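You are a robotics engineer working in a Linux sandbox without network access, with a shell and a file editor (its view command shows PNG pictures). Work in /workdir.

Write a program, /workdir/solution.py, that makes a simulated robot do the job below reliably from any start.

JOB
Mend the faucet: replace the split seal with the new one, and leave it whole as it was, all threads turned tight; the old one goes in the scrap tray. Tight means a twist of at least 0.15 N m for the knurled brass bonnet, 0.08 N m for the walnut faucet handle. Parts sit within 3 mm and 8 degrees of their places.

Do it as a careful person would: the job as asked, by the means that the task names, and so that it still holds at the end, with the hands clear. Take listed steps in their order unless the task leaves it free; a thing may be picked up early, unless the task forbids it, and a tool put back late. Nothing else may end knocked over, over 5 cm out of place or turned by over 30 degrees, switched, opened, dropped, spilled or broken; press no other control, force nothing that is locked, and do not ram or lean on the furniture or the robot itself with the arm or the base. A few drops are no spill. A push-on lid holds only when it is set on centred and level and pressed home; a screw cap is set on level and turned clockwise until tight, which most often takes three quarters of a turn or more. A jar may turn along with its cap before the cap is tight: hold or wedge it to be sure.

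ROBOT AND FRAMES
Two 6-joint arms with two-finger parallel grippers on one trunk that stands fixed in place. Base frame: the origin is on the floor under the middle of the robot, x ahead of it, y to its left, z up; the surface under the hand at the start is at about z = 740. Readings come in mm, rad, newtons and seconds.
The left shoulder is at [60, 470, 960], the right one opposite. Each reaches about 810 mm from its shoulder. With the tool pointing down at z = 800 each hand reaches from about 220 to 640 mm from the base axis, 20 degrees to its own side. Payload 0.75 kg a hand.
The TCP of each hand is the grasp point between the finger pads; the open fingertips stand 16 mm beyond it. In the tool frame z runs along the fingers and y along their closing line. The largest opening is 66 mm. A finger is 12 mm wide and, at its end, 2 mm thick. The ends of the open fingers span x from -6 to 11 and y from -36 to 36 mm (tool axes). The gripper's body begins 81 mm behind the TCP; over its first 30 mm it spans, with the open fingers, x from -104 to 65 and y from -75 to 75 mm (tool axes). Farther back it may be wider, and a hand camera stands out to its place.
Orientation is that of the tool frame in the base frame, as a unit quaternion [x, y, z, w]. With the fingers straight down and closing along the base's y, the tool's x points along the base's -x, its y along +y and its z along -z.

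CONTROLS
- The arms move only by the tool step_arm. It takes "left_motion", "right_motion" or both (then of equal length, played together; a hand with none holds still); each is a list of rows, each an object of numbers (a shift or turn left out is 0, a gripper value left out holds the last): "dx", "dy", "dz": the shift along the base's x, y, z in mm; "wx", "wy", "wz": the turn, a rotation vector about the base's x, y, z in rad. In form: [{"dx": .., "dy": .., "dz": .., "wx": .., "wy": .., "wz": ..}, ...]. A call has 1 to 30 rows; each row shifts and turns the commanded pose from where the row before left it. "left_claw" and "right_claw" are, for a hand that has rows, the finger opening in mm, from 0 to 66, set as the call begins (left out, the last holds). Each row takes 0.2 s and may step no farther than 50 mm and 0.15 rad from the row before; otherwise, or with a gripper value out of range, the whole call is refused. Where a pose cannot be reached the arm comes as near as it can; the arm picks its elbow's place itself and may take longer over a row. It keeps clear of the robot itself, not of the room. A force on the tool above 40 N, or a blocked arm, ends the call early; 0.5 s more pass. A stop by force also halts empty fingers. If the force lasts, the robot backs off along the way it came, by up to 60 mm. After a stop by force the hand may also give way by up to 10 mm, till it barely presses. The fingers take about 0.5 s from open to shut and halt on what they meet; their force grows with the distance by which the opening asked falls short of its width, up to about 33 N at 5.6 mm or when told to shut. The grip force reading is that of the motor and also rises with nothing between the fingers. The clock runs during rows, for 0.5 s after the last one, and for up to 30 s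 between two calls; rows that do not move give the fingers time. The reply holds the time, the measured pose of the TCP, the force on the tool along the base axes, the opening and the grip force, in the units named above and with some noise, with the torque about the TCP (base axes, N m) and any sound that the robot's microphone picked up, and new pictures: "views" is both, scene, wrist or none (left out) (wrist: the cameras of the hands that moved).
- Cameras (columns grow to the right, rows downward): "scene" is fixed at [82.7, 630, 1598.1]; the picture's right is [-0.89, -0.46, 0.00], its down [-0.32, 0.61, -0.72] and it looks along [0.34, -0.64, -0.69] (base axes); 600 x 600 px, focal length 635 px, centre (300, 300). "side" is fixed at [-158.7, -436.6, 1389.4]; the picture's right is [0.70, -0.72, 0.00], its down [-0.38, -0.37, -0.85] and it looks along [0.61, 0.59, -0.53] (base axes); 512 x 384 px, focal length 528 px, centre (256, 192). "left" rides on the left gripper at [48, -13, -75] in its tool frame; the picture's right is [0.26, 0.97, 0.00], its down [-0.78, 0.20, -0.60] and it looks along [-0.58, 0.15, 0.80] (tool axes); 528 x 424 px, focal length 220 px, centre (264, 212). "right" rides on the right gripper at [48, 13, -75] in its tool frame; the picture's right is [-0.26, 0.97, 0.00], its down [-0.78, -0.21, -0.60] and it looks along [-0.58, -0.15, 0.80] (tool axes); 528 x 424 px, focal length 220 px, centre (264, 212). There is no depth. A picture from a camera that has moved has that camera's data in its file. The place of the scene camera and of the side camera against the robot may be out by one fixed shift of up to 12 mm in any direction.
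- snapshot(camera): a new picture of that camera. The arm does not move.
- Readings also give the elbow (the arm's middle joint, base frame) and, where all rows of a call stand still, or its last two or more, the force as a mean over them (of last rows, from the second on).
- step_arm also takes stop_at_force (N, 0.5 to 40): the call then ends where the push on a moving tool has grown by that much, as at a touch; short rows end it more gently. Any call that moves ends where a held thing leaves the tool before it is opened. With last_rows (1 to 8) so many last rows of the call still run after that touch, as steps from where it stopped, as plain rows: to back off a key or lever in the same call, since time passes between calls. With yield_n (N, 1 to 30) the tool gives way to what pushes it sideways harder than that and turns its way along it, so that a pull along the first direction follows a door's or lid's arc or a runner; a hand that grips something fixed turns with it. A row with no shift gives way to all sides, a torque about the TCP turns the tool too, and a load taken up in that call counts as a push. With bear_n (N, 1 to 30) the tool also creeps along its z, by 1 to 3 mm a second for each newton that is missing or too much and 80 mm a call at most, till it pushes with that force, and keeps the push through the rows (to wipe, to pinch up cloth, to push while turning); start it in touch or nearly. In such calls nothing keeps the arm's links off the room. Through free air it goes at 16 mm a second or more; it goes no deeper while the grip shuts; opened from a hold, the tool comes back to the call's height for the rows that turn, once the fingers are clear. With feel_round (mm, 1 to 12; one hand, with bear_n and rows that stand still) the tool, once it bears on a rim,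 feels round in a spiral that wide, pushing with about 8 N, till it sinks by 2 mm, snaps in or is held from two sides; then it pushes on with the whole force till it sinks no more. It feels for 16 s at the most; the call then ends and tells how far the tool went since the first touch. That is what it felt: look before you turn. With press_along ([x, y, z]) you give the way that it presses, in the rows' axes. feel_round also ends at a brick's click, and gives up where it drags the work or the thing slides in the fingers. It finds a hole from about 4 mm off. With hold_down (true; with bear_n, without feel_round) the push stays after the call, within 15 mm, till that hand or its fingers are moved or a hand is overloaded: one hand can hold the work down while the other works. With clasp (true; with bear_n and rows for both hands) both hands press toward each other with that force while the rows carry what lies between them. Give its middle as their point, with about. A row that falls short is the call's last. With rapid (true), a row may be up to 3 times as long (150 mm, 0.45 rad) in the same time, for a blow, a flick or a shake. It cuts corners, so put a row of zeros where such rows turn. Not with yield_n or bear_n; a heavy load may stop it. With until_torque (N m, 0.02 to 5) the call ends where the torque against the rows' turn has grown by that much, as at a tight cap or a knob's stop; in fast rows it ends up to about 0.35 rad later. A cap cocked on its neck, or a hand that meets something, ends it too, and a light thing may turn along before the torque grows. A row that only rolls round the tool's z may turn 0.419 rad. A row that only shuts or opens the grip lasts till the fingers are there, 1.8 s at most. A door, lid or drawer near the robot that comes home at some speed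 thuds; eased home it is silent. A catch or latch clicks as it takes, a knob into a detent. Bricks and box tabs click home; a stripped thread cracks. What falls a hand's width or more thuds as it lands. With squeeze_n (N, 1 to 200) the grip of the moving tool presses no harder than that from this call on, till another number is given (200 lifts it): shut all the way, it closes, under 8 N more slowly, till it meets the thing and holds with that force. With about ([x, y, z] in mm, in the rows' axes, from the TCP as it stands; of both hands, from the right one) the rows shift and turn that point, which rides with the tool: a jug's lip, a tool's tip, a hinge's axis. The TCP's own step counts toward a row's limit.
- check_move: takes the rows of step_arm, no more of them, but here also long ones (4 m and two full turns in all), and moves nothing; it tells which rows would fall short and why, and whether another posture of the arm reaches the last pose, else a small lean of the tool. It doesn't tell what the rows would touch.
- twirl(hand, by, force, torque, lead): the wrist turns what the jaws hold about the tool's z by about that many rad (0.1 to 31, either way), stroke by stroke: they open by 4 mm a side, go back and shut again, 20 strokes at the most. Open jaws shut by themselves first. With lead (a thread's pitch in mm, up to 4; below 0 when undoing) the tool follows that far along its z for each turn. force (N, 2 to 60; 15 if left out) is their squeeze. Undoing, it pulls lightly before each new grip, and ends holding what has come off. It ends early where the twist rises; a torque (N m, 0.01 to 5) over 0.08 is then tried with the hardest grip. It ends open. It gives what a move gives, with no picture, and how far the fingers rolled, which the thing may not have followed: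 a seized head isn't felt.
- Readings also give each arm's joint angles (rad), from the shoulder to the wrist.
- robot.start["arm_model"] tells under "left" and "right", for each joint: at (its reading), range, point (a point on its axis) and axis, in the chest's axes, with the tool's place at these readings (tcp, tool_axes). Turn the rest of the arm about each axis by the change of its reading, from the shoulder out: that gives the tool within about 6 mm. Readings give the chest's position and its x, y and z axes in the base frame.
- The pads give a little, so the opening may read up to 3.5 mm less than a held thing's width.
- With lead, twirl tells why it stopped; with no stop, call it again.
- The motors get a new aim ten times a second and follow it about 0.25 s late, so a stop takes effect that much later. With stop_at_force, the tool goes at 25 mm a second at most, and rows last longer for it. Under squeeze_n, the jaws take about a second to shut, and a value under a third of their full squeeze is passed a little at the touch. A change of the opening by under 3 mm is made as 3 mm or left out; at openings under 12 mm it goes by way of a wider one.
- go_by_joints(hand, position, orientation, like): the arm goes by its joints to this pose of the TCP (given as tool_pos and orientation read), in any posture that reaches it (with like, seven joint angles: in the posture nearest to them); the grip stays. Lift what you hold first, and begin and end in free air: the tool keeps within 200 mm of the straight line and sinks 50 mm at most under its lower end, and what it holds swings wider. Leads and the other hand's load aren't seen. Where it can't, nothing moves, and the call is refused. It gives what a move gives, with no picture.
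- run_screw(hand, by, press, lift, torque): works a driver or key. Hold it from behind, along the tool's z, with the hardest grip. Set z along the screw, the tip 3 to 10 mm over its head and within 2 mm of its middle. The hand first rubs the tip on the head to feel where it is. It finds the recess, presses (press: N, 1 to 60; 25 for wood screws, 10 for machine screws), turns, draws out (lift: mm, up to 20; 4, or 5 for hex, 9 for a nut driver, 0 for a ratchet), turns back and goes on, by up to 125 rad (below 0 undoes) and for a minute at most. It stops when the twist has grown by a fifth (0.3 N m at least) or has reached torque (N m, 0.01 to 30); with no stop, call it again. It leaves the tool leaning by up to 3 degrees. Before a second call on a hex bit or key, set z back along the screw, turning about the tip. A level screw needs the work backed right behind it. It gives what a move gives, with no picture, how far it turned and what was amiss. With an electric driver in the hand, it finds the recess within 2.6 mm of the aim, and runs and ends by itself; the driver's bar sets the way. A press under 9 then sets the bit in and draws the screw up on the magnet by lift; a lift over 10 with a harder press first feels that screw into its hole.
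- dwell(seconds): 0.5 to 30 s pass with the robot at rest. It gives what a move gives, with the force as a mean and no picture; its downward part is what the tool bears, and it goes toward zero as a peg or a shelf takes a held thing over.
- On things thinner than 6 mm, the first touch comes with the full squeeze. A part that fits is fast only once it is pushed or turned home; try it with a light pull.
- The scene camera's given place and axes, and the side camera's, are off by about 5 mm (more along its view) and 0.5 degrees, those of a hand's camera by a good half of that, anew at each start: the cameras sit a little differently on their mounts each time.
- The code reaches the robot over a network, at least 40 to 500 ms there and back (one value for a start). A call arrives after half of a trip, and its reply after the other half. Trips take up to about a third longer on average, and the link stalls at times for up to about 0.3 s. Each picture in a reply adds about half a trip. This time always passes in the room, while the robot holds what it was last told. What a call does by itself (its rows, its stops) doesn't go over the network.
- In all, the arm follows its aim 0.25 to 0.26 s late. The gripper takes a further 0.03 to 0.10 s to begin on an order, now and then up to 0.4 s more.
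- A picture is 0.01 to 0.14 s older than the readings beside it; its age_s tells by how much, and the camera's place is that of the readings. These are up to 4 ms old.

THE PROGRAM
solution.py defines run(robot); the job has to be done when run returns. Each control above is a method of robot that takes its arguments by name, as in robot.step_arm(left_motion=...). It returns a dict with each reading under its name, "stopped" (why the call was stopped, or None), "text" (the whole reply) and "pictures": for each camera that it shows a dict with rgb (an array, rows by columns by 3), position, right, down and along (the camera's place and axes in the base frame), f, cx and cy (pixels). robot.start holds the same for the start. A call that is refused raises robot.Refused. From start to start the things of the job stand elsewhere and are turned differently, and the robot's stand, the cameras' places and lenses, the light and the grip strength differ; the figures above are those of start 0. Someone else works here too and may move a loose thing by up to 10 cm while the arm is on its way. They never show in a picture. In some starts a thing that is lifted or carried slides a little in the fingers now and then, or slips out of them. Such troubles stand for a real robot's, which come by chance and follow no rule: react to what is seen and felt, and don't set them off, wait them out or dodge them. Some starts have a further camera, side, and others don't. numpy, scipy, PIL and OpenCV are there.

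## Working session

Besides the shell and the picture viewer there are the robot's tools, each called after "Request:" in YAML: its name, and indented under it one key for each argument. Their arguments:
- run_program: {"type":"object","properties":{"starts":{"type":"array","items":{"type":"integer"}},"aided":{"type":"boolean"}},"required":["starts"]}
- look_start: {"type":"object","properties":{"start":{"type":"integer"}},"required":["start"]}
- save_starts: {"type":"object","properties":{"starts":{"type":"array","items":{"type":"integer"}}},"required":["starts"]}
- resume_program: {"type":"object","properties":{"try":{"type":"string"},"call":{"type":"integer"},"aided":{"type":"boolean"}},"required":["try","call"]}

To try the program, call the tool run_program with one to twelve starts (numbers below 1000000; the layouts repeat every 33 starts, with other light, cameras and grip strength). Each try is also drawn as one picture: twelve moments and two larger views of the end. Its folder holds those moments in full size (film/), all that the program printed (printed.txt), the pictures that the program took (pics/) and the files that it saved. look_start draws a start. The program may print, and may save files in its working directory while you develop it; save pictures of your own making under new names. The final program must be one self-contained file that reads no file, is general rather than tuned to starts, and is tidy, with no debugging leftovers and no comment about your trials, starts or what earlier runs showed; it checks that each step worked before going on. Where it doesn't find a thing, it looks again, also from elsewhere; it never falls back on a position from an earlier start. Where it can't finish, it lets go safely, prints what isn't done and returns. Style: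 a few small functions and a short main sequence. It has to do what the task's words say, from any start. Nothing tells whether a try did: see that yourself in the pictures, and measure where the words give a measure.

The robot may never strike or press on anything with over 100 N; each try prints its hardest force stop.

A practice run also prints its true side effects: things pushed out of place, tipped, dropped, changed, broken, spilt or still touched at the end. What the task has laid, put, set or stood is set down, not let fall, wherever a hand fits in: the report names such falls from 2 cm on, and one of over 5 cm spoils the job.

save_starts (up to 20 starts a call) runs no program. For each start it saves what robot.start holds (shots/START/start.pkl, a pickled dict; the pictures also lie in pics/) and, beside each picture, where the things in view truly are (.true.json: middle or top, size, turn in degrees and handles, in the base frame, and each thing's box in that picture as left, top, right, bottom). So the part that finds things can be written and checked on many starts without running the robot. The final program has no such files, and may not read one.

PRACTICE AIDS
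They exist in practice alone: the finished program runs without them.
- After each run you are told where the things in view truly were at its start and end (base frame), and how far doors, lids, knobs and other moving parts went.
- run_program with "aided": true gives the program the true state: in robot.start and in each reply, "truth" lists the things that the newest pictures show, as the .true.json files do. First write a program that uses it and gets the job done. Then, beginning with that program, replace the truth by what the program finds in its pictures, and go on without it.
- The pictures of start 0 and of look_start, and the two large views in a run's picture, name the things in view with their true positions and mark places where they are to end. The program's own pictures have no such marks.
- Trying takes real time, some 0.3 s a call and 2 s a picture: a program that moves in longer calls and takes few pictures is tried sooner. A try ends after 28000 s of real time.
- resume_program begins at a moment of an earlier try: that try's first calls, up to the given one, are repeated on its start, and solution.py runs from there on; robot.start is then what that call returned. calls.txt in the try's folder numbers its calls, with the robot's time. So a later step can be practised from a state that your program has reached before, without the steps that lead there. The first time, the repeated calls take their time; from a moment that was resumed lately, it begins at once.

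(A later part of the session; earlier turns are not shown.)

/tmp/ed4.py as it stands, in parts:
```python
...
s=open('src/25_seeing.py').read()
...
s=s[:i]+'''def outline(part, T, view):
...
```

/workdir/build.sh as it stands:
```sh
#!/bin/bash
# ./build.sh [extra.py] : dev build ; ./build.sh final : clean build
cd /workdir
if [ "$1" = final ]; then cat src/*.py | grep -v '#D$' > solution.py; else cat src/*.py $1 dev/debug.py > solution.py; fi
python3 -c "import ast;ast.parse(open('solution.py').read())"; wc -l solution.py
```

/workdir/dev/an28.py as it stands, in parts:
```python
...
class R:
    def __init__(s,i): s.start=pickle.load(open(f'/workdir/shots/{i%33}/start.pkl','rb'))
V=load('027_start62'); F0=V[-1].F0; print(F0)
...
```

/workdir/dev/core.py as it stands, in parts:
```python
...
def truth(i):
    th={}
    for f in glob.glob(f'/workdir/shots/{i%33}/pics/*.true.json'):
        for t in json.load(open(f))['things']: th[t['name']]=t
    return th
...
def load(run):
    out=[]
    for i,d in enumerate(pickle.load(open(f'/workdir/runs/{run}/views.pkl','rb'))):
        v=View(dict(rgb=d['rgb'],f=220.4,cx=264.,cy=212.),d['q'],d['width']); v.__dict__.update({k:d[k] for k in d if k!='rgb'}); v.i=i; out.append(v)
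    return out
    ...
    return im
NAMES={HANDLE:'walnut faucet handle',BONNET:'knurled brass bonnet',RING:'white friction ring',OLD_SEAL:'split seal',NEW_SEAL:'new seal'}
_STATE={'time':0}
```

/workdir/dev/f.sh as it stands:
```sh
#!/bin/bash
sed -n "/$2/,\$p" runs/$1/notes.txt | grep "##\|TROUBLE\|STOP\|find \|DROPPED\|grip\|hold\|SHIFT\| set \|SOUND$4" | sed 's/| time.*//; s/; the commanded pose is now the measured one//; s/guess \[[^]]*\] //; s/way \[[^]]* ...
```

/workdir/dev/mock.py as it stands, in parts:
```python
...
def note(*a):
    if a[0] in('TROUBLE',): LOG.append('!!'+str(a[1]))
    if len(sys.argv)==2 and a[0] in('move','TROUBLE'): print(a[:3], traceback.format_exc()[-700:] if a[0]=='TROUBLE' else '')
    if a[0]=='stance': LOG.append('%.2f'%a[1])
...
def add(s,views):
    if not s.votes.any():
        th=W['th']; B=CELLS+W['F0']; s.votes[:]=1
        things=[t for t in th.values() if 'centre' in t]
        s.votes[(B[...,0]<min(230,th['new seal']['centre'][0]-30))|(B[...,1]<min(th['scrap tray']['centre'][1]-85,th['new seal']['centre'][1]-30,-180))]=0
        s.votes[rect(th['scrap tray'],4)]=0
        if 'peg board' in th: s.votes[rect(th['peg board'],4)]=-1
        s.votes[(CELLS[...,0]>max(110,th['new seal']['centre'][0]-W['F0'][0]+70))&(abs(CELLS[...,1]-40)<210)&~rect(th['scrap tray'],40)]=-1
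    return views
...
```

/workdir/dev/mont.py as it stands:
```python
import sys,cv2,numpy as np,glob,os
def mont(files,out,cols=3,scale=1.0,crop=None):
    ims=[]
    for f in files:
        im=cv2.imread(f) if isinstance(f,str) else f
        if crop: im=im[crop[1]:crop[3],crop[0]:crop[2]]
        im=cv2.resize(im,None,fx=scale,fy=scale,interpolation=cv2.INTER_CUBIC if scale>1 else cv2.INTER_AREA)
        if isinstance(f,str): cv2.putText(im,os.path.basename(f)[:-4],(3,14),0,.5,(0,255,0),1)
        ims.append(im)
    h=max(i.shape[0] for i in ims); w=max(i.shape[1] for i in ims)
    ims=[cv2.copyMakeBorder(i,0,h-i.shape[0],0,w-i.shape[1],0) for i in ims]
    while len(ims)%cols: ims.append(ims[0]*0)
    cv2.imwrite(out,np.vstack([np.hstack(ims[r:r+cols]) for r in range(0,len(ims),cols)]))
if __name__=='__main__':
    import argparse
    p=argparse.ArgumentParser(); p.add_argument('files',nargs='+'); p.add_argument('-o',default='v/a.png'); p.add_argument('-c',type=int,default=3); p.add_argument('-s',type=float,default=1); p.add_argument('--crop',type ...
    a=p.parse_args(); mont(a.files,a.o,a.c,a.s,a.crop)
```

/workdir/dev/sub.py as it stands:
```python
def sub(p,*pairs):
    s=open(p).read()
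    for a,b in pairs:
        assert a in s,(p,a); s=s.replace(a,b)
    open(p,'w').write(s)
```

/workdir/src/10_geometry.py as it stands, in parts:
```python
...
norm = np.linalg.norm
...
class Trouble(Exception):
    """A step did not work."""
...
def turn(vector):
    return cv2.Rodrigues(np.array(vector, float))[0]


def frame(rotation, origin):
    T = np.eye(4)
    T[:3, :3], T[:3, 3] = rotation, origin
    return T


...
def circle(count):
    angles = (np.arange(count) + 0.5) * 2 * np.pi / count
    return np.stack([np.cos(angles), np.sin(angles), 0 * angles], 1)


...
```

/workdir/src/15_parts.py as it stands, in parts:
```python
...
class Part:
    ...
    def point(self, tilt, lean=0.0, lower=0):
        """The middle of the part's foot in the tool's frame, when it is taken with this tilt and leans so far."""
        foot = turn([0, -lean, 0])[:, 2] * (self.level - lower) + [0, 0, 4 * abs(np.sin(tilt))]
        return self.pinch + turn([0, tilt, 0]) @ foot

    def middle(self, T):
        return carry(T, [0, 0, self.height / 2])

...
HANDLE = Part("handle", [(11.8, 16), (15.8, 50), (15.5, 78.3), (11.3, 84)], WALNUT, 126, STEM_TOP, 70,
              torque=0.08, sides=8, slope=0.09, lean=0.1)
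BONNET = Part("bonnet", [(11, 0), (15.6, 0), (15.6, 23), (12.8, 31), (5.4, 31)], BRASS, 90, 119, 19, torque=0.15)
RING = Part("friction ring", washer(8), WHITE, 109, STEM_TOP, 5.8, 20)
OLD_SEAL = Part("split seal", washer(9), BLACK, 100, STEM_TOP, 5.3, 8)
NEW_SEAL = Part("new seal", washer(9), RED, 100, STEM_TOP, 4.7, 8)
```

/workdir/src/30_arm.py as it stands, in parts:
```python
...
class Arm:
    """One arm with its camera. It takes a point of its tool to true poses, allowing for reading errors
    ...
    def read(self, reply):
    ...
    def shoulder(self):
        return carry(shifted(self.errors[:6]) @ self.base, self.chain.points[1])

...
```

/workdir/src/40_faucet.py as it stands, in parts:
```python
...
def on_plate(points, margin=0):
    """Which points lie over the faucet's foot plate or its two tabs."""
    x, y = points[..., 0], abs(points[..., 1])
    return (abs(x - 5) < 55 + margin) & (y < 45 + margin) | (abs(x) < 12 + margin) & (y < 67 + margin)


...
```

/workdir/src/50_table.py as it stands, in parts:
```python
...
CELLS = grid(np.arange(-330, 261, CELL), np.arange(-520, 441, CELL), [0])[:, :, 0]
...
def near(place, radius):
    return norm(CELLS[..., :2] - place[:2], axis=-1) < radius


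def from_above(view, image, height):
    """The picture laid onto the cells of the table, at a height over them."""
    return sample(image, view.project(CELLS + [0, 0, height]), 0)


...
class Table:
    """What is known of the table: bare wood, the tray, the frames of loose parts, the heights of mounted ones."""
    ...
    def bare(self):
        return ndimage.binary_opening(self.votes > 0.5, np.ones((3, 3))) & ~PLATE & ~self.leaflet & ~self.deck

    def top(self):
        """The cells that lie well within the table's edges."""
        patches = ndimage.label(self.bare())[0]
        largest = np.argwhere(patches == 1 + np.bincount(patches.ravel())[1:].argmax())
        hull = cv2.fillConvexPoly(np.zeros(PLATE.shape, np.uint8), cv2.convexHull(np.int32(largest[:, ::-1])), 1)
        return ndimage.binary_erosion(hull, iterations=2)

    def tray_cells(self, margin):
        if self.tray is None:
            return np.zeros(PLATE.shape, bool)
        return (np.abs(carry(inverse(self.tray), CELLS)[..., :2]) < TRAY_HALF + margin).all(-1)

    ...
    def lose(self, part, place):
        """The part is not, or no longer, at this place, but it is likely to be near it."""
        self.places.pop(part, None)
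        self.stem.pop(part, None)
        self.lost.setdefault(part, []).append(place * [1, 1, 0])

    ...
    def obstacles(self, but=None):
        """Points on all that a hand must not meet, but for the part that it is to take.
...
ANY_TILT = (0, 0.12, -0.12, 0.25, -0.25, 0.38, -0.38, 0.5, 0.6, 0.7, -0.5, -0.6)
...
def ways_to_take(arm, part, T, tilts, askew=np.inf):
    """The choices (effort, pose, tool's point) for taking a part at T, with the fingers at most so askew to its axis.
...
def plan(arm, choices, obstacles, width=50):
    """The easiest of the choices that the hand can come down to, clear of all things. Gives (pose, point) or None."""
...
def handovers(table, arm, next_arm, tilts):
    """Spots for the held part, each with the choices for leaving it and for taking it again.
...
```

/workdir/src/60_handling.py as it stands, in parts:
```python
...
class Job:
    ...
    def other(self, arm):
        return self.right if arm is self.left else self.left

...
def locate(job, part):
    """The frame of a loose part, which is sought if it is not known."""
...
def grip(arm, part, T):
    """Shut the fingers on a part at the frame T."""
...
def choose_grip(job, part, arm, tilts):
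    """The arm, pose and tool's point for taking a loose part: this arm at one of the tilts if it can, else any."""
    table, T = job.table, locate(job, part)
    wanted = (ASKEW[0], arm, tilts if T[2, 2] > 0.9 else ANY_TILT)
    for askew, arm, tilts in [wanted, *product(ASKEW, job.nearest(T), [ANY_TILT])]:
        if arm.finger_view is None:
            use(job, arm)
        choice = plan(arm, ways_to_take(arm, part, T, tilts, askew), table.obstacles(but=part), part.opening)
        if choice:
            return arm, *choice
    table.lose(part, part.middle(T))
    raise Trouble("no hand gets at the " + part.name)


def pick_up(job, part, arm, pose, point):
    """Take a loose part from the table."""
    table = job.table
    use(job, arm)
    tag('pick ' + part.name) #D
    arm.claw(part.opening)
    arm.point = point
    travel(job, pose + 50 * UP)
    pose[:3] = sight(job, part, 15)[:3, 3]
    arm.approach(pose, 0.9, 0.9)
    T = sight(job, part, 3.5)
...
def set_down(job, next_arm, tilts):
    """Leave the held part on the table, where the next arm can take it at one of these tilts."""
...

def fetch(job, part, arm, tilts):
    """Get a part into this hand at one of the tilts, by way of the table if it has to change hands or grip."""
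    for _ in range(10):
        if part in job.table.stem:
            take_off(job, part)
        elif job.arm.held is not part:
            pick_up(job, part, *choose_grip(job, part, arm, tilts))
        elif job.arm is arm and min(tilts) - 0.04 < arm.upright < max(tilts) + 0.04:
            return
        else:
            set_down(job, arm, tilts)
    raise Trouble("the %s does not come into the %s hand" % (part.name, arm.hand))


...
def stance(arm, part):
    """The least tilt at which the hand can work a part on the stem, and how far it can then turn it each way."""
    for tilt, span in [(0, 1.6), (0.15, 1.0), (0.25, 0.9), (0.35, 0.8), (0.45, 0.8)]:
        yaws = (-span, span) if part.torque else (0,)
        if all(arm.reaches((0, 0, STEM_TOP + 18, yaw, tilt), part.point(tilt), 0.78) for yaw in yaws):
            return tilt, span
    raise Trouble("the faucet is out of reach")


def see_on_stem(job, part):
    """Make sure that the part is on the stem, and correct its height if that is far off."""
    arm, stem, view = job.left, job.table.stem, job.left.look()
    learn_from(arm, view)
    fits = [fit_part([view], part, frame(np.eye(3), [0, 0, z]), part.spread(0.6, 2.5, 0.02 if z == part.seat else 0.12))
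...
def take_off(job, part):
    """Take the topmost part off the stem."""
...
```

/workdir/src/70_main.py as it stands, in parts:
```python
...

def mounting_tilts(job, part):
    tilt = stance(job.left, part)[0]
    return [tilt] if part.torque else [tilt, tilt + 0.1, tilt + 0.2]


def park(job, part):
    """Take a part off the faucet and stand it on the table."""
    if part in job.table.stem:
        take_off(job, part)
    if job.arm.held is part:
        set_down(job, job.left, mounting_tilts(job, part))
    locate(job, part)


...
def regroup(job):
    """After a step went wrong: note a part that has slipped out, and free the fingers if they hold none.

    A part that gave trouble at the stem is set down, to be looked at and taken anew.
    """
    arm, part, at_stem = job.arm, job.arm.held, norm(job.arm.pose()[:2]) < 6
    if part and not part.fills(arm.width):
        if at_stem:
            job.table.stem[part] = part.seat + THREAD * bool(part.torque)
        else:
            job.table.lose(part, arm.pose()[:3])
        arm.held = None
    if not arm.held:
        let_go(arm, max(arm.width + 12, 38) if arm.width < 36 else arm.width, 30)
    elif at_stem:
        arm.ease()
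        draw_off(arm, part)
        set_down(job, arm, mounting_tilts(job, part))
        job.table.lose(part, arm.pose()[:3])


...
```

```bash
cd /workdir && cat > dev/an39.py <<'E'
# where on real tables can a standing part be taken
from core import *
import time
class R:
    def __init__(s,i): s.start=pickle.load(open(f'/workdir/shots/{i%33}/start.pkl','rb'))
part={'h':HANDLE,'b':BONNET,'s':NEW_SEAL}[sys.argv[1]]; ims=[]
for run in sys.argv[3:]:
    V=load(run); F0=V[-1].F0; i=int(run[9:]); arms=[Arm(R(i),h) for h in ('left','right')]
    for a in arms: a.base=frame(np.eye(3),-F0)
    S=[v for v in V if v.tag=='survey' and v.hand=='left']; t=Table(S,arms[0].shoulder())
    seal=(np.array(truth(i)['new seal']['centre'])-F0)*[1,1,0]; t.places[NEW_SEAL]=frame(np.eye(3),seal); homes={NEW_SEAL:seal}
    for p in (HANDLE,BONNET,RING):
        del t.stem[p]; a=arms[0]; tl=stance(a,p)[0]; a.held,a.point,a.upright=p,p.point(tl),tl; ob=t.obstacles()
        for spot,lv,tk in handovers(t,a,a,[tl]):
            if plan(a,lv,ob,p.opening) and plan(a,tk,ob,p.opening): break
        t.places[p]=frame(np.eye(3),spot); homes[p]=spot
    t.places={}; t.votes[near(seal,24)]=2
    if part is HANDLE: t.stem={BONNET:90}
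    im=np.median([from_above(v,v.rgb.astype('f4'),0) for v in S],0)[...,::-1]*.5; im[t.bare()]+=60; im[t.leaflet]=(200,200,200); im[t.deck]=(60,60,60)
    im=cv2.resize(im.clip(0,255).astype('u1'),None,fx=3,fy=3,interpolation=0)
    zone=near(homes[part],100)|(near(homes[RING],100) if part is NEW_SEAL else False)
    free=zone&~on_plate(CELLS,part.radius+4)&~t.tray_cells(part.radius+4)&t.top()&~t.leaflet
    b=truth(i).get('peg board')
    if b: free&=~(np.abs((CELLS-(np.array(b['centre'])-F0))@turn([0,0,np.radians(b['yaw'])]))[...,:2]<np.array(b['size'][:2])/2+part.radius+4).all(-1)
    n=bad=0
    for r,c in np.argwhere(free):
        if r%4 or c%4: continue
        T=t.places[part]=frame(np.eye(3),CELLS[r,c]); ob=t.obstacles(but=part)
        ok=any(plan(a,ways_to_take(a,part,T,ANY_TILT),ob,part.opening) for a in sorted(arms,key=lambda a:norm(a.shoulder()-T[:3,3]))); n+=1; bad+=not ok
        cv2.circle(im,(int(c*3+1),int(r*3+1)),3,(0,200,0) if ok else (0,0,255),-1)
    for p,h in homes.items(): cv2.putText(im,p.name[0],(int((h[1]+520)*.75)-4,int((h[0]+330)*.75)+4),0,.6,(255,255,0),2)
    cv2.putText(im,'%s %d/%d'%(run,bad,n),(3,16),0,.6,(0,255,255),2); ims.append(im); print(run,bad,n,flush=True)
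mont(ims,sys.argv[2],2)
E
(timeout 560 python3 dev/an39.py s v/a.png 036_start91 036_start111 036_start92 026_start10 > /tmp/a.txt 2>&1 &  timeout 560 python3 dev/an39.py s v/b.png 025_start40 026_start2 030_start75 036_start90 > /tmp/b.txt 2>&1; wait); cat /tmp/a.txt /tmp/b.txt; python3 dev/mont.py v/a.png v/b.png -c 1 -o v/c.png
```

```text
036_start91 1 115
036_start111 12 144
036_start92 2 190
026_start10 1 186
025_start40 38 217
026_start2 3 180
030_start75 6 187
036_start90 7 124
```

View /workdir/v/c.png

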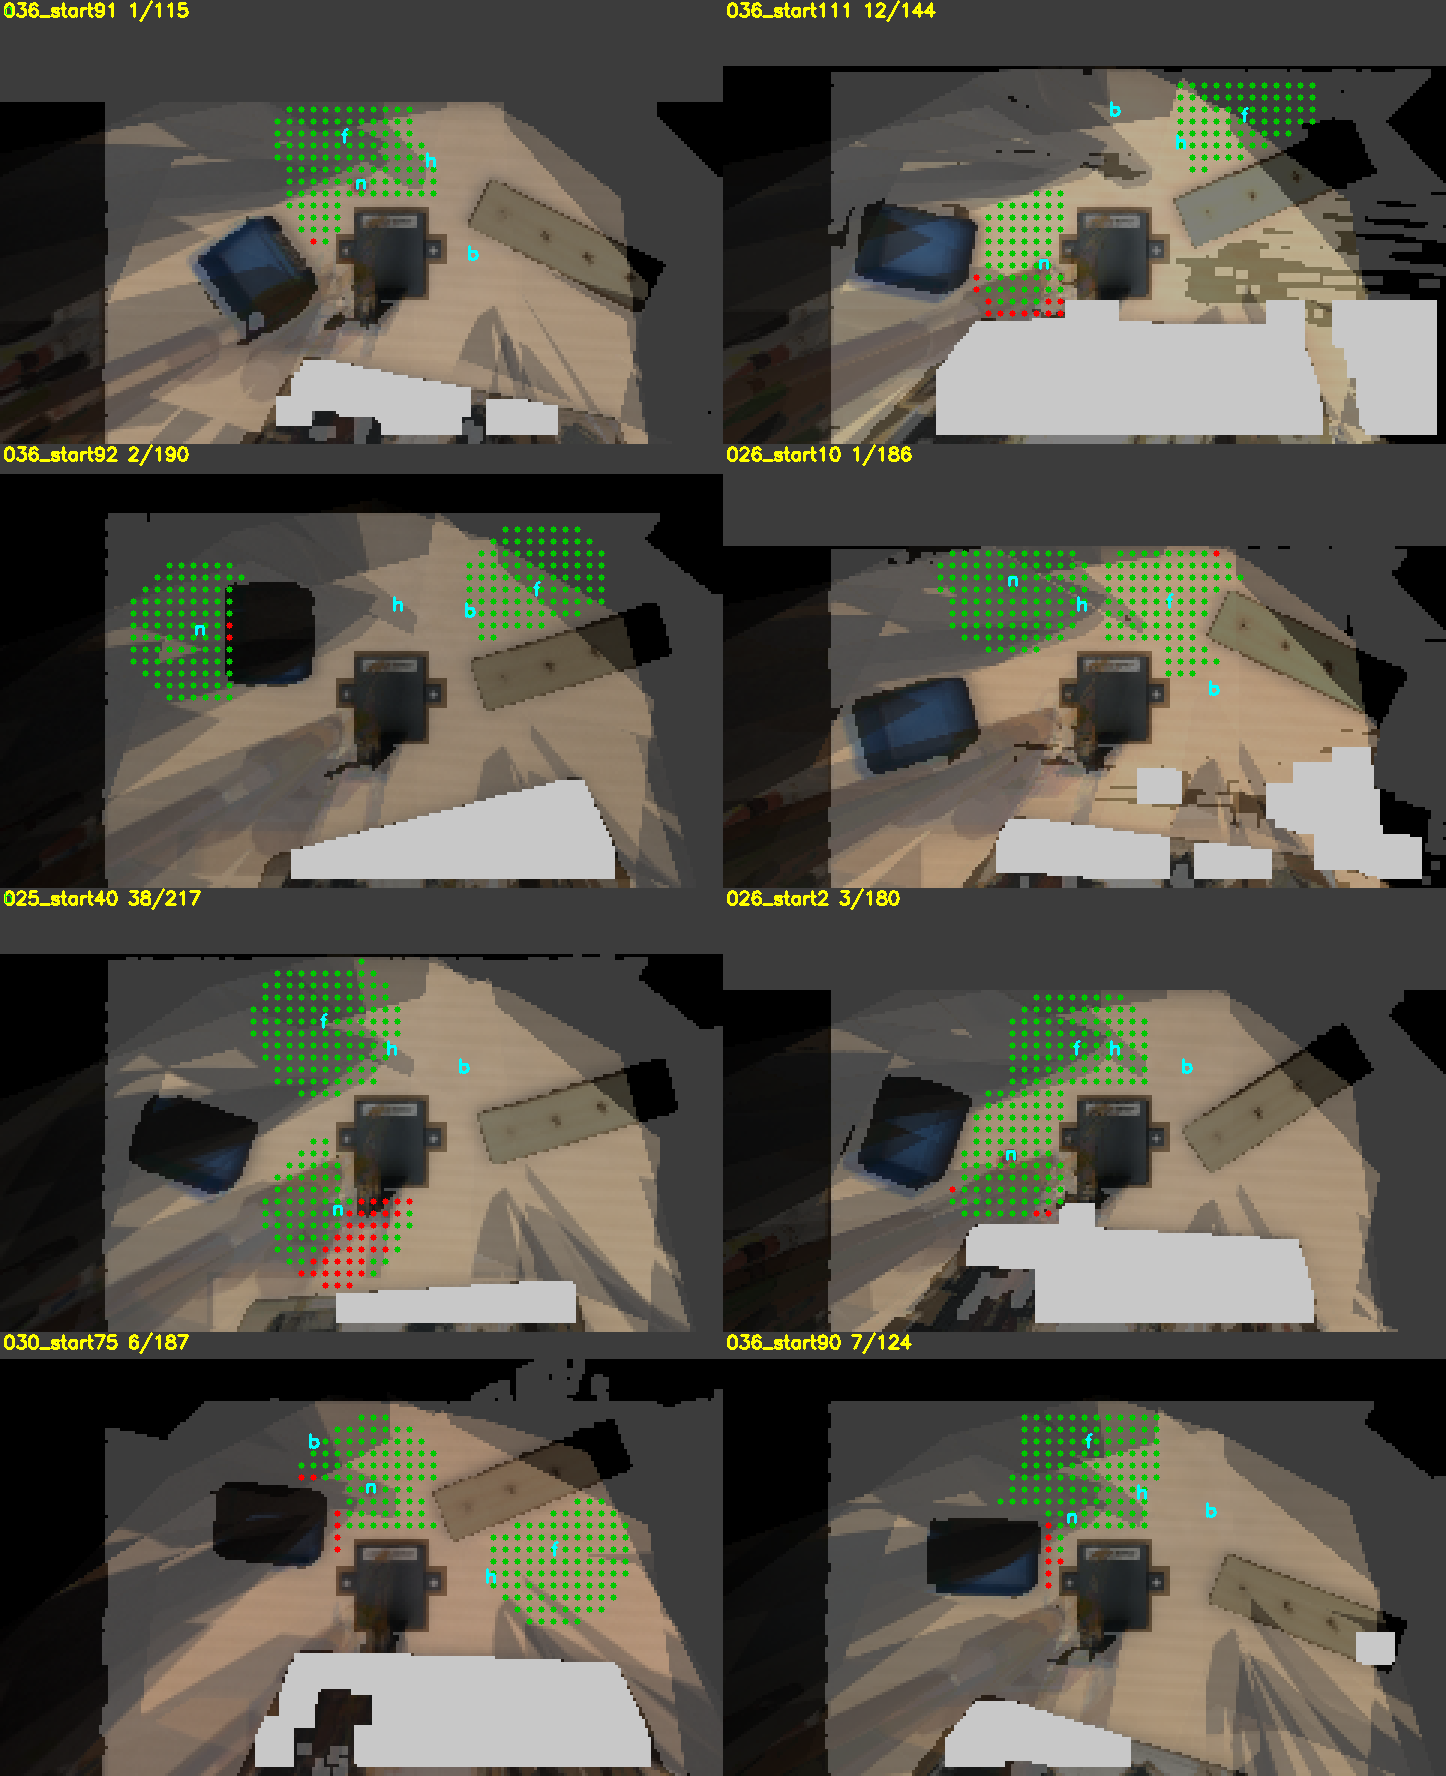

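```bash
cd /workdir && python3 - <<'E'
import sys; sys.path.insert(0,'dev')
from sub import sub
sub('src/60_handling.py',
('''    """The arm, pose and tool's point for taking a loose part: this arm at one of the tilts if it can, else any."""
    table, T = job.table, locate(job, part)
''','''    """The arm, pose and tool's point for taking a loose part, or None. This arm at these tilts comes first."""
    table, T = job.table, job.table.places[part]
'''),
('''            return arm, *choice
    table.lose(part, part.middle(T))
    raise Trouble("no hand gets at the " + part.name)
''','''            return arm, *choice
    return None


def choose_pick(job, part, arm, tilts):
    """What to pick up, and how: the part or, if no hand gets at it, a tall part that is in the way."""
    table, place = job.table, part.middle(locate(job, part))
    close = [other for other, T in table.places.items() if other.torque and 0 < norm((other.middle(T) - place)[:2]) < 85]
    for taken in [part] + close:
        choice = choose_grip(job, taken, arm, tilts)
        if choice:
            return taken, *choice
    table.lose(part, place)
    raise Trouble("no hand gets at the " + part.name)
'''),
('''def fetch(job, part, arm, tilts):
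    """Get a part into this hand at one of the tilts, by way of the table if it has to change hands or grip."""
    for _ in range(10):
        if part in job.table.stem:
            take_off(job, part)
        elif job.arm.held is not part:
            pick_up(job, part, *choose_grip(job, part, arm, tilts))
''','''def put_aside(job):
    """Leave the held part on the table, ready to be put on the faucet."""
    set_down(job, job.left, mounting_tilts(job, job.arm.held))


def fetch(job, part, arm, tilts):
    """Get a part into this hand at one of the tilts, by way of the table if it has to change hands or grip."""
    for _ in range(10):
        if part in job.table.stem:
            take_off(job, part)
        elif not job.arm.held:
            pick_up(job, *choose_pick(job, part, arm, tilts))
        elif job.arm.held is not part:
            put_aside(job)
'''),
('''    raise Trouble("the faucet is out of reach")
''','''    raise Trouble("the faucet is out of reach")


def mounting_tilts(job, part):
    tilt = stance(job.left, part)[0]
    return [tilt] if part.torque else [tilt, tilt + 0.1, tilt + 0.2]
'''))
sub('src/70_main.py',
('''def mounting_tilts(job, part):
    tilt = stance(job.left, part)[0]
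    return [tilt] if part.torque else [tilt, tilt + 0.1, tilt + 0.2]


''',''),
('set_down(job, job.left, mounting_tilts(job, part))','put_aside(job)'),
('set_down(job, arm, mounting_tilts(job, part))','put_aside(job)'))
sub('src/60_handling.py',
('''    close = [other for other, T in table.places.items() if other.torque and 0 < norm((other.middle(T) - place)[:2]) < 85]
    for taken in [part] + close:
''','''    gaps = {other: norm((other.middle(T) - place)[:2]) for other, T in table.places.items() if other.torque}
    for taken in [part] + [other for other in sorted(gaps, key=gaps.get) if 0 < gaps[other] < 85]:
'''))
E
awk 'length>120 && !/#D$/' src/*.py; timeout 200 python3 dev/mock.py 0 4 25 12 | cut -c1-150; dev/f.sh 036_start91 'pick new seal' 24
```

```text
0 [470. 110.] 336 3s 
4 [470.  60.] 418 3s 
25 [370.  60.] 341 3s 
12 [420.  10.] 436 4s 
310 ## pick new seal t=476
313 find new seal score 0.65 [-84.9 -45.3 16.5] axis [0. 0. 1.] truly [-84. -41. 0.]
318 find new seal score 0.01 [-93.4 -43.2 16.5] axis [0. 0. 1.] truly [-127. 18. 0.]
318 TROUBLE the new seal is not where it was truly [-127. 18. 0.]
321 ## seek new seal t=490
324 find new seal score 0.66 [-127.2 20. 9.7] axis [-0.8 -0.6 0. ] truly [-127. 18. 0.]
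324 ## examine new seal t=498
329 find new seal score 0.75 [-127. 18.1 4.5] axis [0. 0. 1.] truly [-127. 18. 0.]
329 TROUBLE no hand gets at the new seal truly [-127. 18. 0.]
332 ## seek new seal t=514
335 find new seal score 0.65 [-127.4 20.1 9.7] axis [-0.8 -0.6 0. ] truly [-127. 18. 0.]
335 ## examine new seal t=518
340 find new seal score 0.74 [-126.9 18. 4.5] axis [0. 0. 1.] truly [-127. 18. 0.]
340 TROUBLE no hand gets at the new seal truly [-127. 18. 0.]
343 ## seek new seal t=534
346 find new seal score 0.65 [-127.8 19.7 9.7] axis [1. 0.3 0. ] truly [-127. 18. 0.]
346 ## examine new seal t=538
351 find new seal score 0.75 [-127. 18. 4.5] axis [0. 0. 1.] truly [-127. 18. 0.]
351 TROUBLE no hand gets at the new seal truly [-127. 18. 0.]
354 ## seek new seal t=554
357 find new seal score 0.65 [-127.9 19.7 9.7] axis [-1. -0.3 0. ] truly [-127. 18. 0.]
357 ## examine new seal t=558
362 find new seal score 0.76 [-126.9 18.2 4.5] axis [0. 0. 1.] truly [-127. 18. 0.]
362 TROUBLE no hand gets at the new seal truly [-127. 18. 0.]
```

```bash
cd /workdir && cat > dev/e15.py <<'E'


# the handle is parked close to the seal, and each part is believed to be 6-10 cm from where it is
_free_spots, _choose_pick, _survey, _INJ = free_spots, choose_pick, survey, {}
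def survey(job):
    _INJ['rnd'] = np.random.default_rng(int(job.left.robot.start['pictures']['left']['rgb'].sum()))
    _INJ['todo'] = ['crowd', NEW_SEAL, RING, BONNET, HANDLE, OLD_SEAL]
    _survey(job)
def free_spots(table, arm, next_arm):
    spots = _free_spots(table, arm, next_arm)
    if arm.held is HANDLE and 'crowd' in _INJ['todo'] and NEW_SEAL in table.places:
        _INJ['todo'].remove('crowd')
        ring = _INJ['rnd'].permutation(table.places[NEW_SEAL][:3, 3] + 35 * circle(12))
        return [s for s in ring if not on_plate(s, 22) and not table.tray_cells(24)[near(s, 4)].any() and table.top()[near(s, 24)].all()] + spots
    return spots
def choose_pick(job, part, arm, tilts):
    table = job.table
    if part in _INJ['todo'] and part in table.places:
        _INJ['todo'].remove(part)
        true = table.places[part]
        for c in _INJ['rnd'].permutation(circle(16)):
            s = true[:3, 3] * [1, 1, 0] + c * _INJ['rnd'].uniform(70, 100)
            if table.bare()[near(s, 22)].all() and all(norm((T[:3, 3] - s)[:2]) > 40 for T in table.places.values()):
                table.places[part] = frame(np.eye(3), s)
                ghost = copy.copy(part); table.places[ghost] = true
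                choice = choose_grip(job, part, arm, tilts)
                del table.places[ghost]
                if choice:
                    note('DROPPED belief', part.name, s)
                    return part, *choice
        table.places[part] = true
    return _choose_pick(job, part, arm, tilts)
E
./build.sh dev/e15.py; cp -r src old/src_run037; rm -f runs/02[0-8]*/views.pkl
```

```text
1626 solution.py
```

Request:
run_program:
  starts: [91,93,94,95,96,97,98,99]
  aided: true

```text
start 91: the program ran to its end; ended at 1087 s after 691 calls; force stops 0; side effects: none; picture: runs/037_start91/film.png
truly, at the start (base frame, mm): new seal middle [286.0, 19.0, 744.0], turned 35.0 degrees; knurled brass bonnet middle [370.0, 60.0, 845.0], turned -90.0 degrees; walnut faucet handle middle [370.0, 60.0, 908.0], turned -90.0 degrees; scrap top [395.0, -99.0, 744.0], turned -144.0 degrees; scrap tray middle [395.0, -99.0, 753.0], turned -144.0 degrees; peg board middle [362.0, 288.0, 751.0], turned -117.0 degrees; leaflet middle [645.0, 135.0, 873.0], turned -101.0 degrees
truly, at the end (base frame, mm): new seal middle [369.0, 60.0, 845.0], turned 22.0 degrees; knurled brass bonnet middle [370.0, 60.0, 846.0], turned 48.0 degrees; walnut faucet handle middle [370.0, 60.0, 908.0], turned -164.0 degrees; split seal middle [396.0, -103.0, 748.0], turned 71.0 degrees; scrap top [395.0, -99.0, 744.0], turned -144.0 degrees; peg board middle [362.0, 288.0, 751.0], turned -117.0 degrees
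Trouble: the split seal is not where it was
Trouble: the new seal is not where it was
Trouble: the friction ring is not where it was
Trouble: the bonnet is not where it was
Trouble: the handle is not where it was
The faucet is mended.
cpu 36 s, 95 views

start 93: the program ran to its end; ended at 1471 s after 1031 calls; force stops 0; side effects: none; picture: runs/037_start93/film.png
truly, at the start (base frame, mm): new seal middle [425.0, -24.0, 744.0], turned 104.0 degrees; knurled brass bonnet middle [470.0, 60.0, 845.0], turned -90.0 degrees; walnut faucet handle middle [470.0, 60.0, 908.0], turned -90.0 degrees; scrap top [519.0, -171.0, 744.0], turned -51.0 degrees; peg board middle [369.0, 306.0, 751.0], turned -68.0 degrees; scrap tray middle [519.0, -171.0, 753.0], turned -51.0 degrees
truly, at the end (base frame, mm): new seal middle [470.0, 59.0, 844.0], turned 47.0 degrees; knurled brass bonnet middle [470.0, 60.0, 845.0], turned -28.0 degrees; walnut faucet handle middle [470.0, 60.0, 908.0], turned -148.0 degrees; split seal middle [524.0, -179.0, 748.0], turned -73.0 degrees; scrap top [519.0, -171.0, 744.0], turned -51.0 degrees; peg board middle [369.0, 306.0, 751.0], turned -68.0 degrees
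Trouble: the split seal is not where it was
Trouble: the new seal is not where it was
Trouble: the friction ring is not where it was
Trouble: the bonnet is not where it was
Trouble: the handle is not where it was
The faucet is mended.
cpu 56 s, 102 views

start 94: the program ran to its end; ended at 1306 s after 776 calls; force stops 0; side effects: none; picture: runs/037_start94/film.png
truly, at the start (base frame, mm): new seal middle [324.0, -9.0, 744.0], turned 81.0 degrees; knurled brass bonnet middle [420.0, 110.0, 845.0], turned -90.0 degrees; walnut faucet handle middle [420.0, 110.0, 908.0], turned -90.0 degrees; scrap top [425.0, -95.0, 744.0], turned 94.0 degrees; scrap tray middle [425.0, -95.0, 753.0], turned 94.0 degrees
truly, at the end (base frame, mm): new seal middle [420.0, 110.0, 845.0], turned 77.0 degrees; knurled brass bonnet middle [420.0, 110.0, 846.0], turned 174.0 degrees; walnut faucet handle middle [420.0, 110.0, 908.0], turned -162.0 degrees; split seal middle [427.0, -100.0, 748.0], turned -19.0 degrees; scrap top [425.0, -95.0, 744.0], turned 94.0 degrees; peg board middle [419.0, 381.0, 751.0], turned -82.0 degrees
Trouble: the split seal is not where it was
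Trouble: the new seal is not where it was
Trouble: the friction ring is not where it was
Trouble: the bonnet is not where it was
Trouble: the handle is not where it was
The faucet is mended.
cpu 47 s, 103 views

start 95: the program ran to its end; ended at 1443 s after 827 calls; force stops 0; side effects: none; picture: runs/037_start95/film.png
truly, at the start (base frame, mm): new seal middle [276.0, -20.0, 744.0], turned 171.0 degrees; knurled brass bonnet middle [370.0, 60.0, 845.0], turned -90.0 degrees; walnut faucet handle middle [370.0, 60.0, 908.0], turned -90.0 degrees; scrap top [374.0, -105.0, 744.0], turned -89.0 degrees; scrap tray middle [374.0, -105.0, 753.0], turned -89.0 degrees; peg board middle [375.0, 307.0, 751.0], turned -88.0 degrees; leaflet middle [587.0, 51.0, 873.0], turned -94.0 degrees
truly, at the end (base frame, mm): new seal middle [370.0, 60.0, 845.0], turned -160.0 degrees; knurled brass bonnet middle [370.0, 60.0, 846.0], turned 119.0 degrees; walnut faucet handle middle [370.0, 60.0, 908.0], turned -168.0 degrees; split seal middle [374.0, -116.0, 748.0], turned -88.0 degrees; scrap top [374.0, -105.0, 744.0], turned -89.0 degrees; peg board middle [375.0, 307.0, 751.0], turned -88.0 degrees; scrap tray middle [374.0, -105.0, 753.0], turned -89.0 degrees
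Trouble: the left hand does not get to its place
Trouble: the split seal is not where it was
Trouble: the new seal is not where it was
Trouble: the new seal is not where it was
Trouble: the friction ring is not where it was
Trouble: the bonnet is not where it was
Trouble: the handle is not where it was
The faucet is mended.
cpu 54 s, 116 views

start 96: the program ran to its end; ended at 1387 s after 951 calls; force stops 0; side effects: none; picture: runs/037_start96/film.png
truly, at the start (base frame, mm): new seal middle [294.0, -89.0, 744.0], turned -156.0 degrees; knurled brass bonnet middle [420.0, 10.0, 845.0], turned -90.0 degrees; walnut faucet handle middle [420.0, 10.0, 908.0], turned -90.0 degrees; scrap top [420.0, -202.0, 744.0], turned 0.0 degrees; scrap tray middle [420.0, -202.0, 753.0], turned 0.0 degrees; peg board middle [326.0, 209.0, 751.0], turned -119.0 degrees; leaflet middle [640.0, 18.0, 873.0], turned -81.0 degrees
truly, at the end (base frame, mm): new seal middle [420.0, 10.0, 844.0], turned 51.0 degrees; knurled brass bonnet middle [420.0, 10.0, 846.0], turned -78.0 degrees; walnut faucet handle middle [420.0, 10.0, 908.0], turned -114.0 degrees; split seal middle [424.0, -210.0, 748.0], turned 53.0 degrees; scrap top [420.0, -202.0, 744.0], turned 0.0 degrees; peg board middle [326.0, 209.0, 751.0], turned -119.0 degrees; scrap tray middle [420.0, -202.0, 753.0], turned 0.0 degrees
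Trouble: the new seal is not where it was
Trouble: the friction ring is not where it was
Trouble: the bonnet is not where it was
Trouble: the handle is not where it was
The faucet is mended.
cpu 40 s, 91 views

start 97: the program ran to its end; ended at 1440 s after 806 calls; force stops 0; side effects: none; picture: runs/037_start97/film.png
truly, at the start (base frame, mm): new seal middle [294.0, 95.0, 744.0], turned 126.0 degrees; knurled brass bonnet middle [370.0, 10.0, 845.0], turned -90.0 degrees; walnut faucet handle middle [370.0, 10.0, 908.0], turned -90.0 degrees; scrap top [346.0, -156.0, 744.0], turned 147.0 degrees; scrap tray middle [346.0, -156.0, 753.0], turned 147.0 degrees; peg board middle [359.0, 287.0, 751.0], turned -102.0 degrees; leaflet middle [581.0, 38.0, 873.0], turned -91.0 degrees
truly, at the end (base frame, mm): new seal middle [370.0, 10.0, 844.0], turned 169.0 degrees; knurled brass bonnet middle [370.0, 10.0, 845.0], turned 170.0 degrees; walnut faucet handle middle [370.0, 10.0, 908.0], turned -82.0 degrees; split seal middle [348.0, -162.0, 748.0], turned -119.0 degrees; scrap top [346.0, -156.0, 744.0], turned 147.0 degrees; peg board middle [359.0, 287.0, 751.0], turned -102.0 degrees; scrap tray middle [346.0, -156.0, 753.0], turned 147.0 degrees
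Trouble: the split seal is not where it was
Trouble: the new seal is not where it was
Trouble: the new seal is not where it was
Trouble: the friction ring is not where it was
Trouble: the bonnet is not where it was
Trouble: the handle is not where it was
The faucet is mended.
cpu 40 s, 94 views

start 98: the program ran to its end; ended at 1160 s after 673 calls; force stops 0; side effects: none; picture: runs/037_start98/film.png
truly, at the start (base frame, mm): new seal middle [334.0, -135.0, 744.0], turned -165.0 degrees; knurled brass bonnet middle [470.0, 160.0, 845.0], turned -90.0 degrees; walnut faucet handle middle [470.0, 160.0, 908.0], turned -90.0 degrees; scrap top [320.0, 146.0, 744.0], turned -95.0 degrees; scrap tray middle [320.0, 146.0, 753.0], turned -95.0 degrees; peg board middle [410.0, 442.0, 751.0], turned -70.0 degrees
truly, at the end (base frame, mm): knurled brass bonnet middle [470.0, 160.0, 846.0], turned -180.0 degrees; walnut faucet handle middle [470.0, 160.0, 909.0], turned 176.0 degrees; split seal middle [320.0, 143.0, 748.0], turned -58.0 degrees; scrap top [320.0, 146.0, 744.0], turned -95.0 degrees; peg board middle [410.0, 442.0, 751.0], turned -70.0 degrees; scrap tray middle [320.0, 146.0, 753.0], turned -95.0 degrees
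Trouble: the new seal is not where it was
Trouble: the friction ring is not where it was
Trouble: the bonnet is not where it was
Trouble: the handle is not where it was
The faucet is mended.
cpu 39 s, 84 views

start 99: the program ran to its end; ended at 1395 s after 881 calls; force stops 0; side effects: none; picture: runs/037_start99/film.png
truly, at the start (base frame, mm): new seal middle [318.0, -73.0, 744.0], turned 6.0 degrees; knurled brass bonnet middle [470.0, 110.0, 845.0], turned -90.0 degrees; walnut faucet handle middle [470.0, 110.0, 908.0], turned -90.0 degrees; scrap top [451.0, -19.0, 744.0], turned 6.0 degrees; scrap tray middle [451.0, -19.0, 753.0], turned 6.0 degrees
truly, at the end (base frame, mm): knurled brass bonnet middle [470.0, 110.0, 846.0], turned 158.0 degrees; walnut faucet handle middle [470.0, 110.0, 908.0], turned -76.0 degrees; split seal middle [450.0, -19.0, 748.0], turned 176.0 degrees; scrap top [451.0, -19.0, 744.0], turned 6.0 degrees; peg board middle [311.0, 241.0, 751.0], turned -100.0 degrees
Trouble: the split seal is not where it was
Trouble: the new seal is not where it was
Trouble: the new seal is not where it was
Trouble: the friction ring is not where it was
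Trouble: the bonnet is not where it was
Trouble: the handle is not where it was
The faucet is mended.
cpu 56 s, 113 views
```

```bash
cd /workdir; for s in 91 93 94 95 96 97 98 99; do echo -n "$s: "; grep "##" runs/037_start$s/notes.txt | sed -n '/discard/,/on new seal/p' | awk '{printf "%s-%s ",$3,substr($4,1,3)}'; echo; done; grep -B9 -A3 "does not get to its place" runs/037_start95/notes.txt | sed 's/way \[[^]]*\] //; s/  */ /g' | cut -c1-200; cat > dev/an40.py <<'E'
# final twist per threaded part, and the ring's true place when last seen
import re,glob,sys
for f in sorted(glob.glob(f'/workdir/runs/{sys.argv[1]}_*/notes.txt')):
    L=open(f).read().split('\n'); out=[]
    for p in ('bonnet','handle'):
        a=max(i for i,l in enumerate(L) if '## screw '+p in l); b=max(i for i,l in enumerate(L) if '## on '+p in l)
        tw=[float(m[1]) for l in L[a:b] for m in [re.search(r' tw (-?[\d.]+)',l)] if m]
        out.append('%s free %.2f last %s'%(p,sorted(tw)[len(tw)//2],tw[-4:-1]))
    print(f.split('/')[3],' | '.join(out),'| ring',[l for l in L if 'on stem friction' in l][-1].split('truly')[1],'wiggles',sum('WIGGLE' in l for l in L),'soon',sum('TOO SOON' in l for l in L))
E
python3 dev/an40.py 037
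```

```text
91: discard-t=4 pick-new seek-new examine-new pick-new set-new pick-new put-new on-new 
93: discard-t=6 pick-new seek-new examine-new pick-han set-han pick-new put-new on-new 
94: discard-t=5 pick-new seek-new examine-new pick-han set-han pick-new set-new seek-new examine-new pick-new put-new on-new 
95: discard-t=5 pick-new seek-new examine-new pick-han set-han pick-new set-new seek-new examine-new pick-new seek-new examine-new pick-new set-new pick-new put-new on-new 
96: discard-t=6 pick-new seek-new examine-new pick-new set-new pick-new put-new on-new 
97: discard-t=6 pick-new seek-new examine-new pick-new seek-new examine-new pick-new put-new on-new 
98: discard-t=4 survey-t=4 pick-new seek-new examine-new pick-new set-new pick-new put-new on-new 
99: discard-t=5 pick-new seek-new examine-new pick-han set-han pick-new seek-new examine-new pick-new set-new pick-new put-new on-new 
264 view 28 set split seal
264 hold split seal 0.64 [ 0.5 0.1 -0.2] at [-169.3 -25.3 41.5] truly [-169. -25. 41.] tilt 7
264 covered 0.11
265 move l [-170. -24. 17.1 -1.8 0.1] miss [ -0.4 0.8 -23.8] dq [ -1.4 45.6 11.4 8.2 -55.9 -13.1] Fz 3.30 tw -0.04 w 18.60
266 SWING REFUSED ^^^^^^^^^^^^^^^^^^^^^^^^^^^^^^^^^^^^^^^^^^^^^^^^^^^^^^^^^^^^^^^^^^^^^^^^^^^^^^^^^^^^^^^^^^^
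 File "solution.py", line 442, in order
 raise Trouble("the %s arm refused an order (%s)" % (self.hand, refusal))
<run_path>.Trouble: the left arm refused an order (it found no way there; nothing moved)

268 TROUBLE the left hand does not get to its place truly [-165. -37. 41.] tilt 8
268 ## set split seal t=456
270 move l [-123.4 -136.2 110. 2.6 0. ] miss [ 4. -7.5 -70.7] dq [ -3.4 -86.7 406.7 5.6 -357.9 598.8] Fz 0.60 tw -0.03 w 18.60
271 view 29 set split seal
037_start91 bonnet free 0.01 last [0.28, 0.37, 0.49] | handle free 0.02 last [0.21, 0.46, 0.32] | ring  [ -1.   0. 109.] wiggles 0 soon 0
037_start93 bonnet free 0.02 last [0.26, 0.36, 0.46] | handle free 0.02 last [0.09, 0.31, 0.19] | ring  [  0.   0. 109.] wiggles 1 soon 0
037_start94 bonnet free 0.00 last [0.28, 0.4, 0.35] | handle free -0.00 last [0.18, 0.34, 0.38] | ring  [  0.   0. 109.] wiggles 1 soon 0
037_start95 bonnet free 0.00 last [0.28, 0.31, 0.47] | handle free 0.01 last [-0.19, 0.29, 0.37] | ring  [ -1.   0. 109.] wiggles 0 soon 0
037_start96 bonnet free -0.01 last [0.2, 0.35, 0.36] | handle free -0.00 last [-0.1, 0.28, 0.2] | ring  [  0.  -1. 109.] wiggles 1 soon 0
037_start97 bonnet free 0.00 last [0.29, 0.52, 0.62] | handle free -0.02 last [0.06, 0.43, 0.34] | ring  [  0.  -1. 109.] wiggles 0 soon 0
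037_start98 bonnet free -0.02 last [0.27, 0.41, 0.39] | handle free 0.00 last [0.2, 0.38, 0.26] | ring  [  0.  -1. 109.] wiggles 1 soon 0
037_start99 bonnet free 0.00 last [0.28, 0.41, 0.35] | handle free -0.01 last [0.23, 0.25, 0.34] | ring  [  0.   0. 109.] wiggles 0 soon 0
```

```bash
cd /workdir && grep -B16 -A22 "does not get to its place" runs/037_start95/notes.txt | grep -v "File\|raise\|^$" | sed 's/way \[[^]]*\] //; s/  */ /g' | cut -c1-190; echo; python3 - <<'E'
import re,glob,numpy as np
for f in sorted(glob.glob('/workdir/runs/03[04-7]_*/notes.txt')+glob.glob('/workdir/runs/027_*/notes.txt')):
    tag=''
    for l in open(f):
        if '##' in l: tag=l.strip()
        m=re.search(r'move (\w) \[([^]]*)\] miss \[([^]]*)\].*dq \[([^]]*)\]',l)
        if m:
            p,ms,dq=[np.array(m[k].split(),float) for k in (2,3,4)]
            if np.linalg.norm(ms)>14 and np.linalg.norm(p[:2])>8: print(f.split('/')[3],tag,m[1],p,ms)
E
```

```text
259 hold split seal 0.71 [ 0.9 0. -0.4] at [ 0.5 -0.1 151.4] truly [ 1. 0. 152.] tilt 1
259 ## set split seal t=438
261 move l [-170. -24. 110. -1.8 0.1] miss [-0.3 -0.4 -1.2] dq [-0.8 3.8 -1.8 3.9 -0.1 -7.1] Fz 3.80 tw -0.02 w 18.60
262 view 27 set split seal
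262 hold split seal 0.55 [-0.5 0. 0.6] at [-168.9 -23.6 111.3] truly [-168. -23. 111.] tilt 7
262 covered 0.00
263 move l [-170. -24. 31.1 -1.8 0.1] miss [ -1. 0.9 -10.9] dq [ 0.1 18.5 9.7 5.5 -27.5 -7. ] Fz 4.40 tw -0.02 w 18.60
264 view 28 set split seal
264 hold split seal 0.64 [ 0.5 0.1 -0.2] at [-169.3 -25.3 41.5] truly [-169. -25. 41.] tilt 7
264 covered 0.11
265 move l [-170. -24. 17.1 -1.8 0.1] miss [ -0.4 0.8 -23.8] dq [ -1.4 45.6 11.4 8.2 -55.9 -13.1] Fz 3.30 tw -0.04 w 18.60
266 SWING REFUSED ^^^^^^^^^^^^^^^^^^^^^^^^^^^^^^^^^^^^^^^^^^^^^^^^^^^^^^^^^^^^^^^^^^^^^^^^^^^^^^^^^^^^^^^^^^^
<run_path>.Trouble: the left arm refused an order (it found no way there; nothing moved)
268 TROUBLE the left hand does not get to its place truly [-165. -37. 41.] tilt 8
268 ## set split seal t=456
270 move l [-123.4 -136.2 110. 2.6 0. ] miss [ 4. -7.5 -70.7] dq [ -3.4 -86.7 406.7 5.6 -357.9 598.8] Fz 0.60 tw -0.03 w 18.60
271 view 29 set split seal
271 hold split seal 0.71 [-0.3 0.1 0.6] at [-127.9 -129. 181.1] truly [-127. -129. 181.] tilt 2
271 covered 0.00
272 move l [-110. -176. 32.1 2.8 -0.2] miss [ 17.9 -48.8 -156.3] dq [ -30.6 -31.5 609.6 93.1 -820.4 727.6] Fz 0.10 tw 0.04 w 18.60
273 view 30 set split seal
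273 hold split seal 0.71 [ 0. 0.1 -0.1] at [-128.5 -127.4 188. ] truly [-127. -129. 188.] tilt 2
273 covered 0.00
274 move l [-110. -176. 18.1 2.8 -0.2] miss [ 18.6 -49. -142.8] dq [ -31. 45.3 411.3 92.4 -718.8 719.5] Fz 0.20 tw -0.00 w 18.60
277 approach 1 [-110. -176. 9.1 2.8 -0.2] first [ 0.2 -0.2 0.7] miss [ 0.8 -1.1 0.9] dq [-1.1 -1.6 1.2 2.1 -5.9 -1.6] trim [ 0.9 0.1 -0.9 0.1 -0.2 0.9] t 474.80
278 move l [-110. -176. 0.6 2.8 -0.2] miss [ 0.6 -0.2 -0.3] dq [-1.1 -1.1 4. 1.6 -6.7 -3.7] Fz 6.00 tw 0.04 w 18.60
278 set split seal [-110.6 -175.8 0.9 2.8 -0.2] upright 0.00 truly [-111. -175. -1.] tilt 8
280 claw 37.40 200 w 37.80 0.10 moved [-0.1 0.4 -2.1]
281 move l [-110.6 -175.8 48.9 2.8 -0.2] miss [ 0.8 -1.6 5.3] dq [-0.4 -6.6 -3.8 0.4 1.9 -1.4] Fz -7.90 tw -0.00 w 37.80
282 view 31 set split seal
282 find split seal guess [-110. -176.] score 0.66 [-110.3 -177.7 4.5] axis [0. 0. 1.] truly [-110. -177. 0.]
284 move l [-108.6 342.7 300. 0. 0. ] miss [ 1.8 -0.5 -5.1] dq [-1.1 20.4 2.5 0.1 -3. 0.3] Fz 3.20 tw -0.01 w 37.80
284 ## survey t=488
285 move r [ -66.1 -109.3 254. 0.9 0. ] miss [0.9 1. 0.3] dq [ -1.3 6.4 -12. 2. 5.5 0.7] Fz -5.30 tw -0.03 w 66.00
286 view 32 survey
286 plate 132 136

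037_start95 259 ## set split seal t=438 l [-1.70e+02 -2.40e+01  1.71e+01 -1.80e+00  1.00e-01] [ -0.4   0.8 -23.8]
037_start95 268 ## set split seal t=456 l [-123.4 -136.2  110.     2.6    0. ] [  4.   -7.5 -70.7]
037_start95 268 ## set split seal t=456 l [-110.  -176.    32.1    2.8   -0.2] [  17.9  -48.8 -156.3]
037_start95 268 ## set split seal t=456 l [-110.  -176.    18.1    2.8   -0.2] [  18.6  -49.  -142.8]
```

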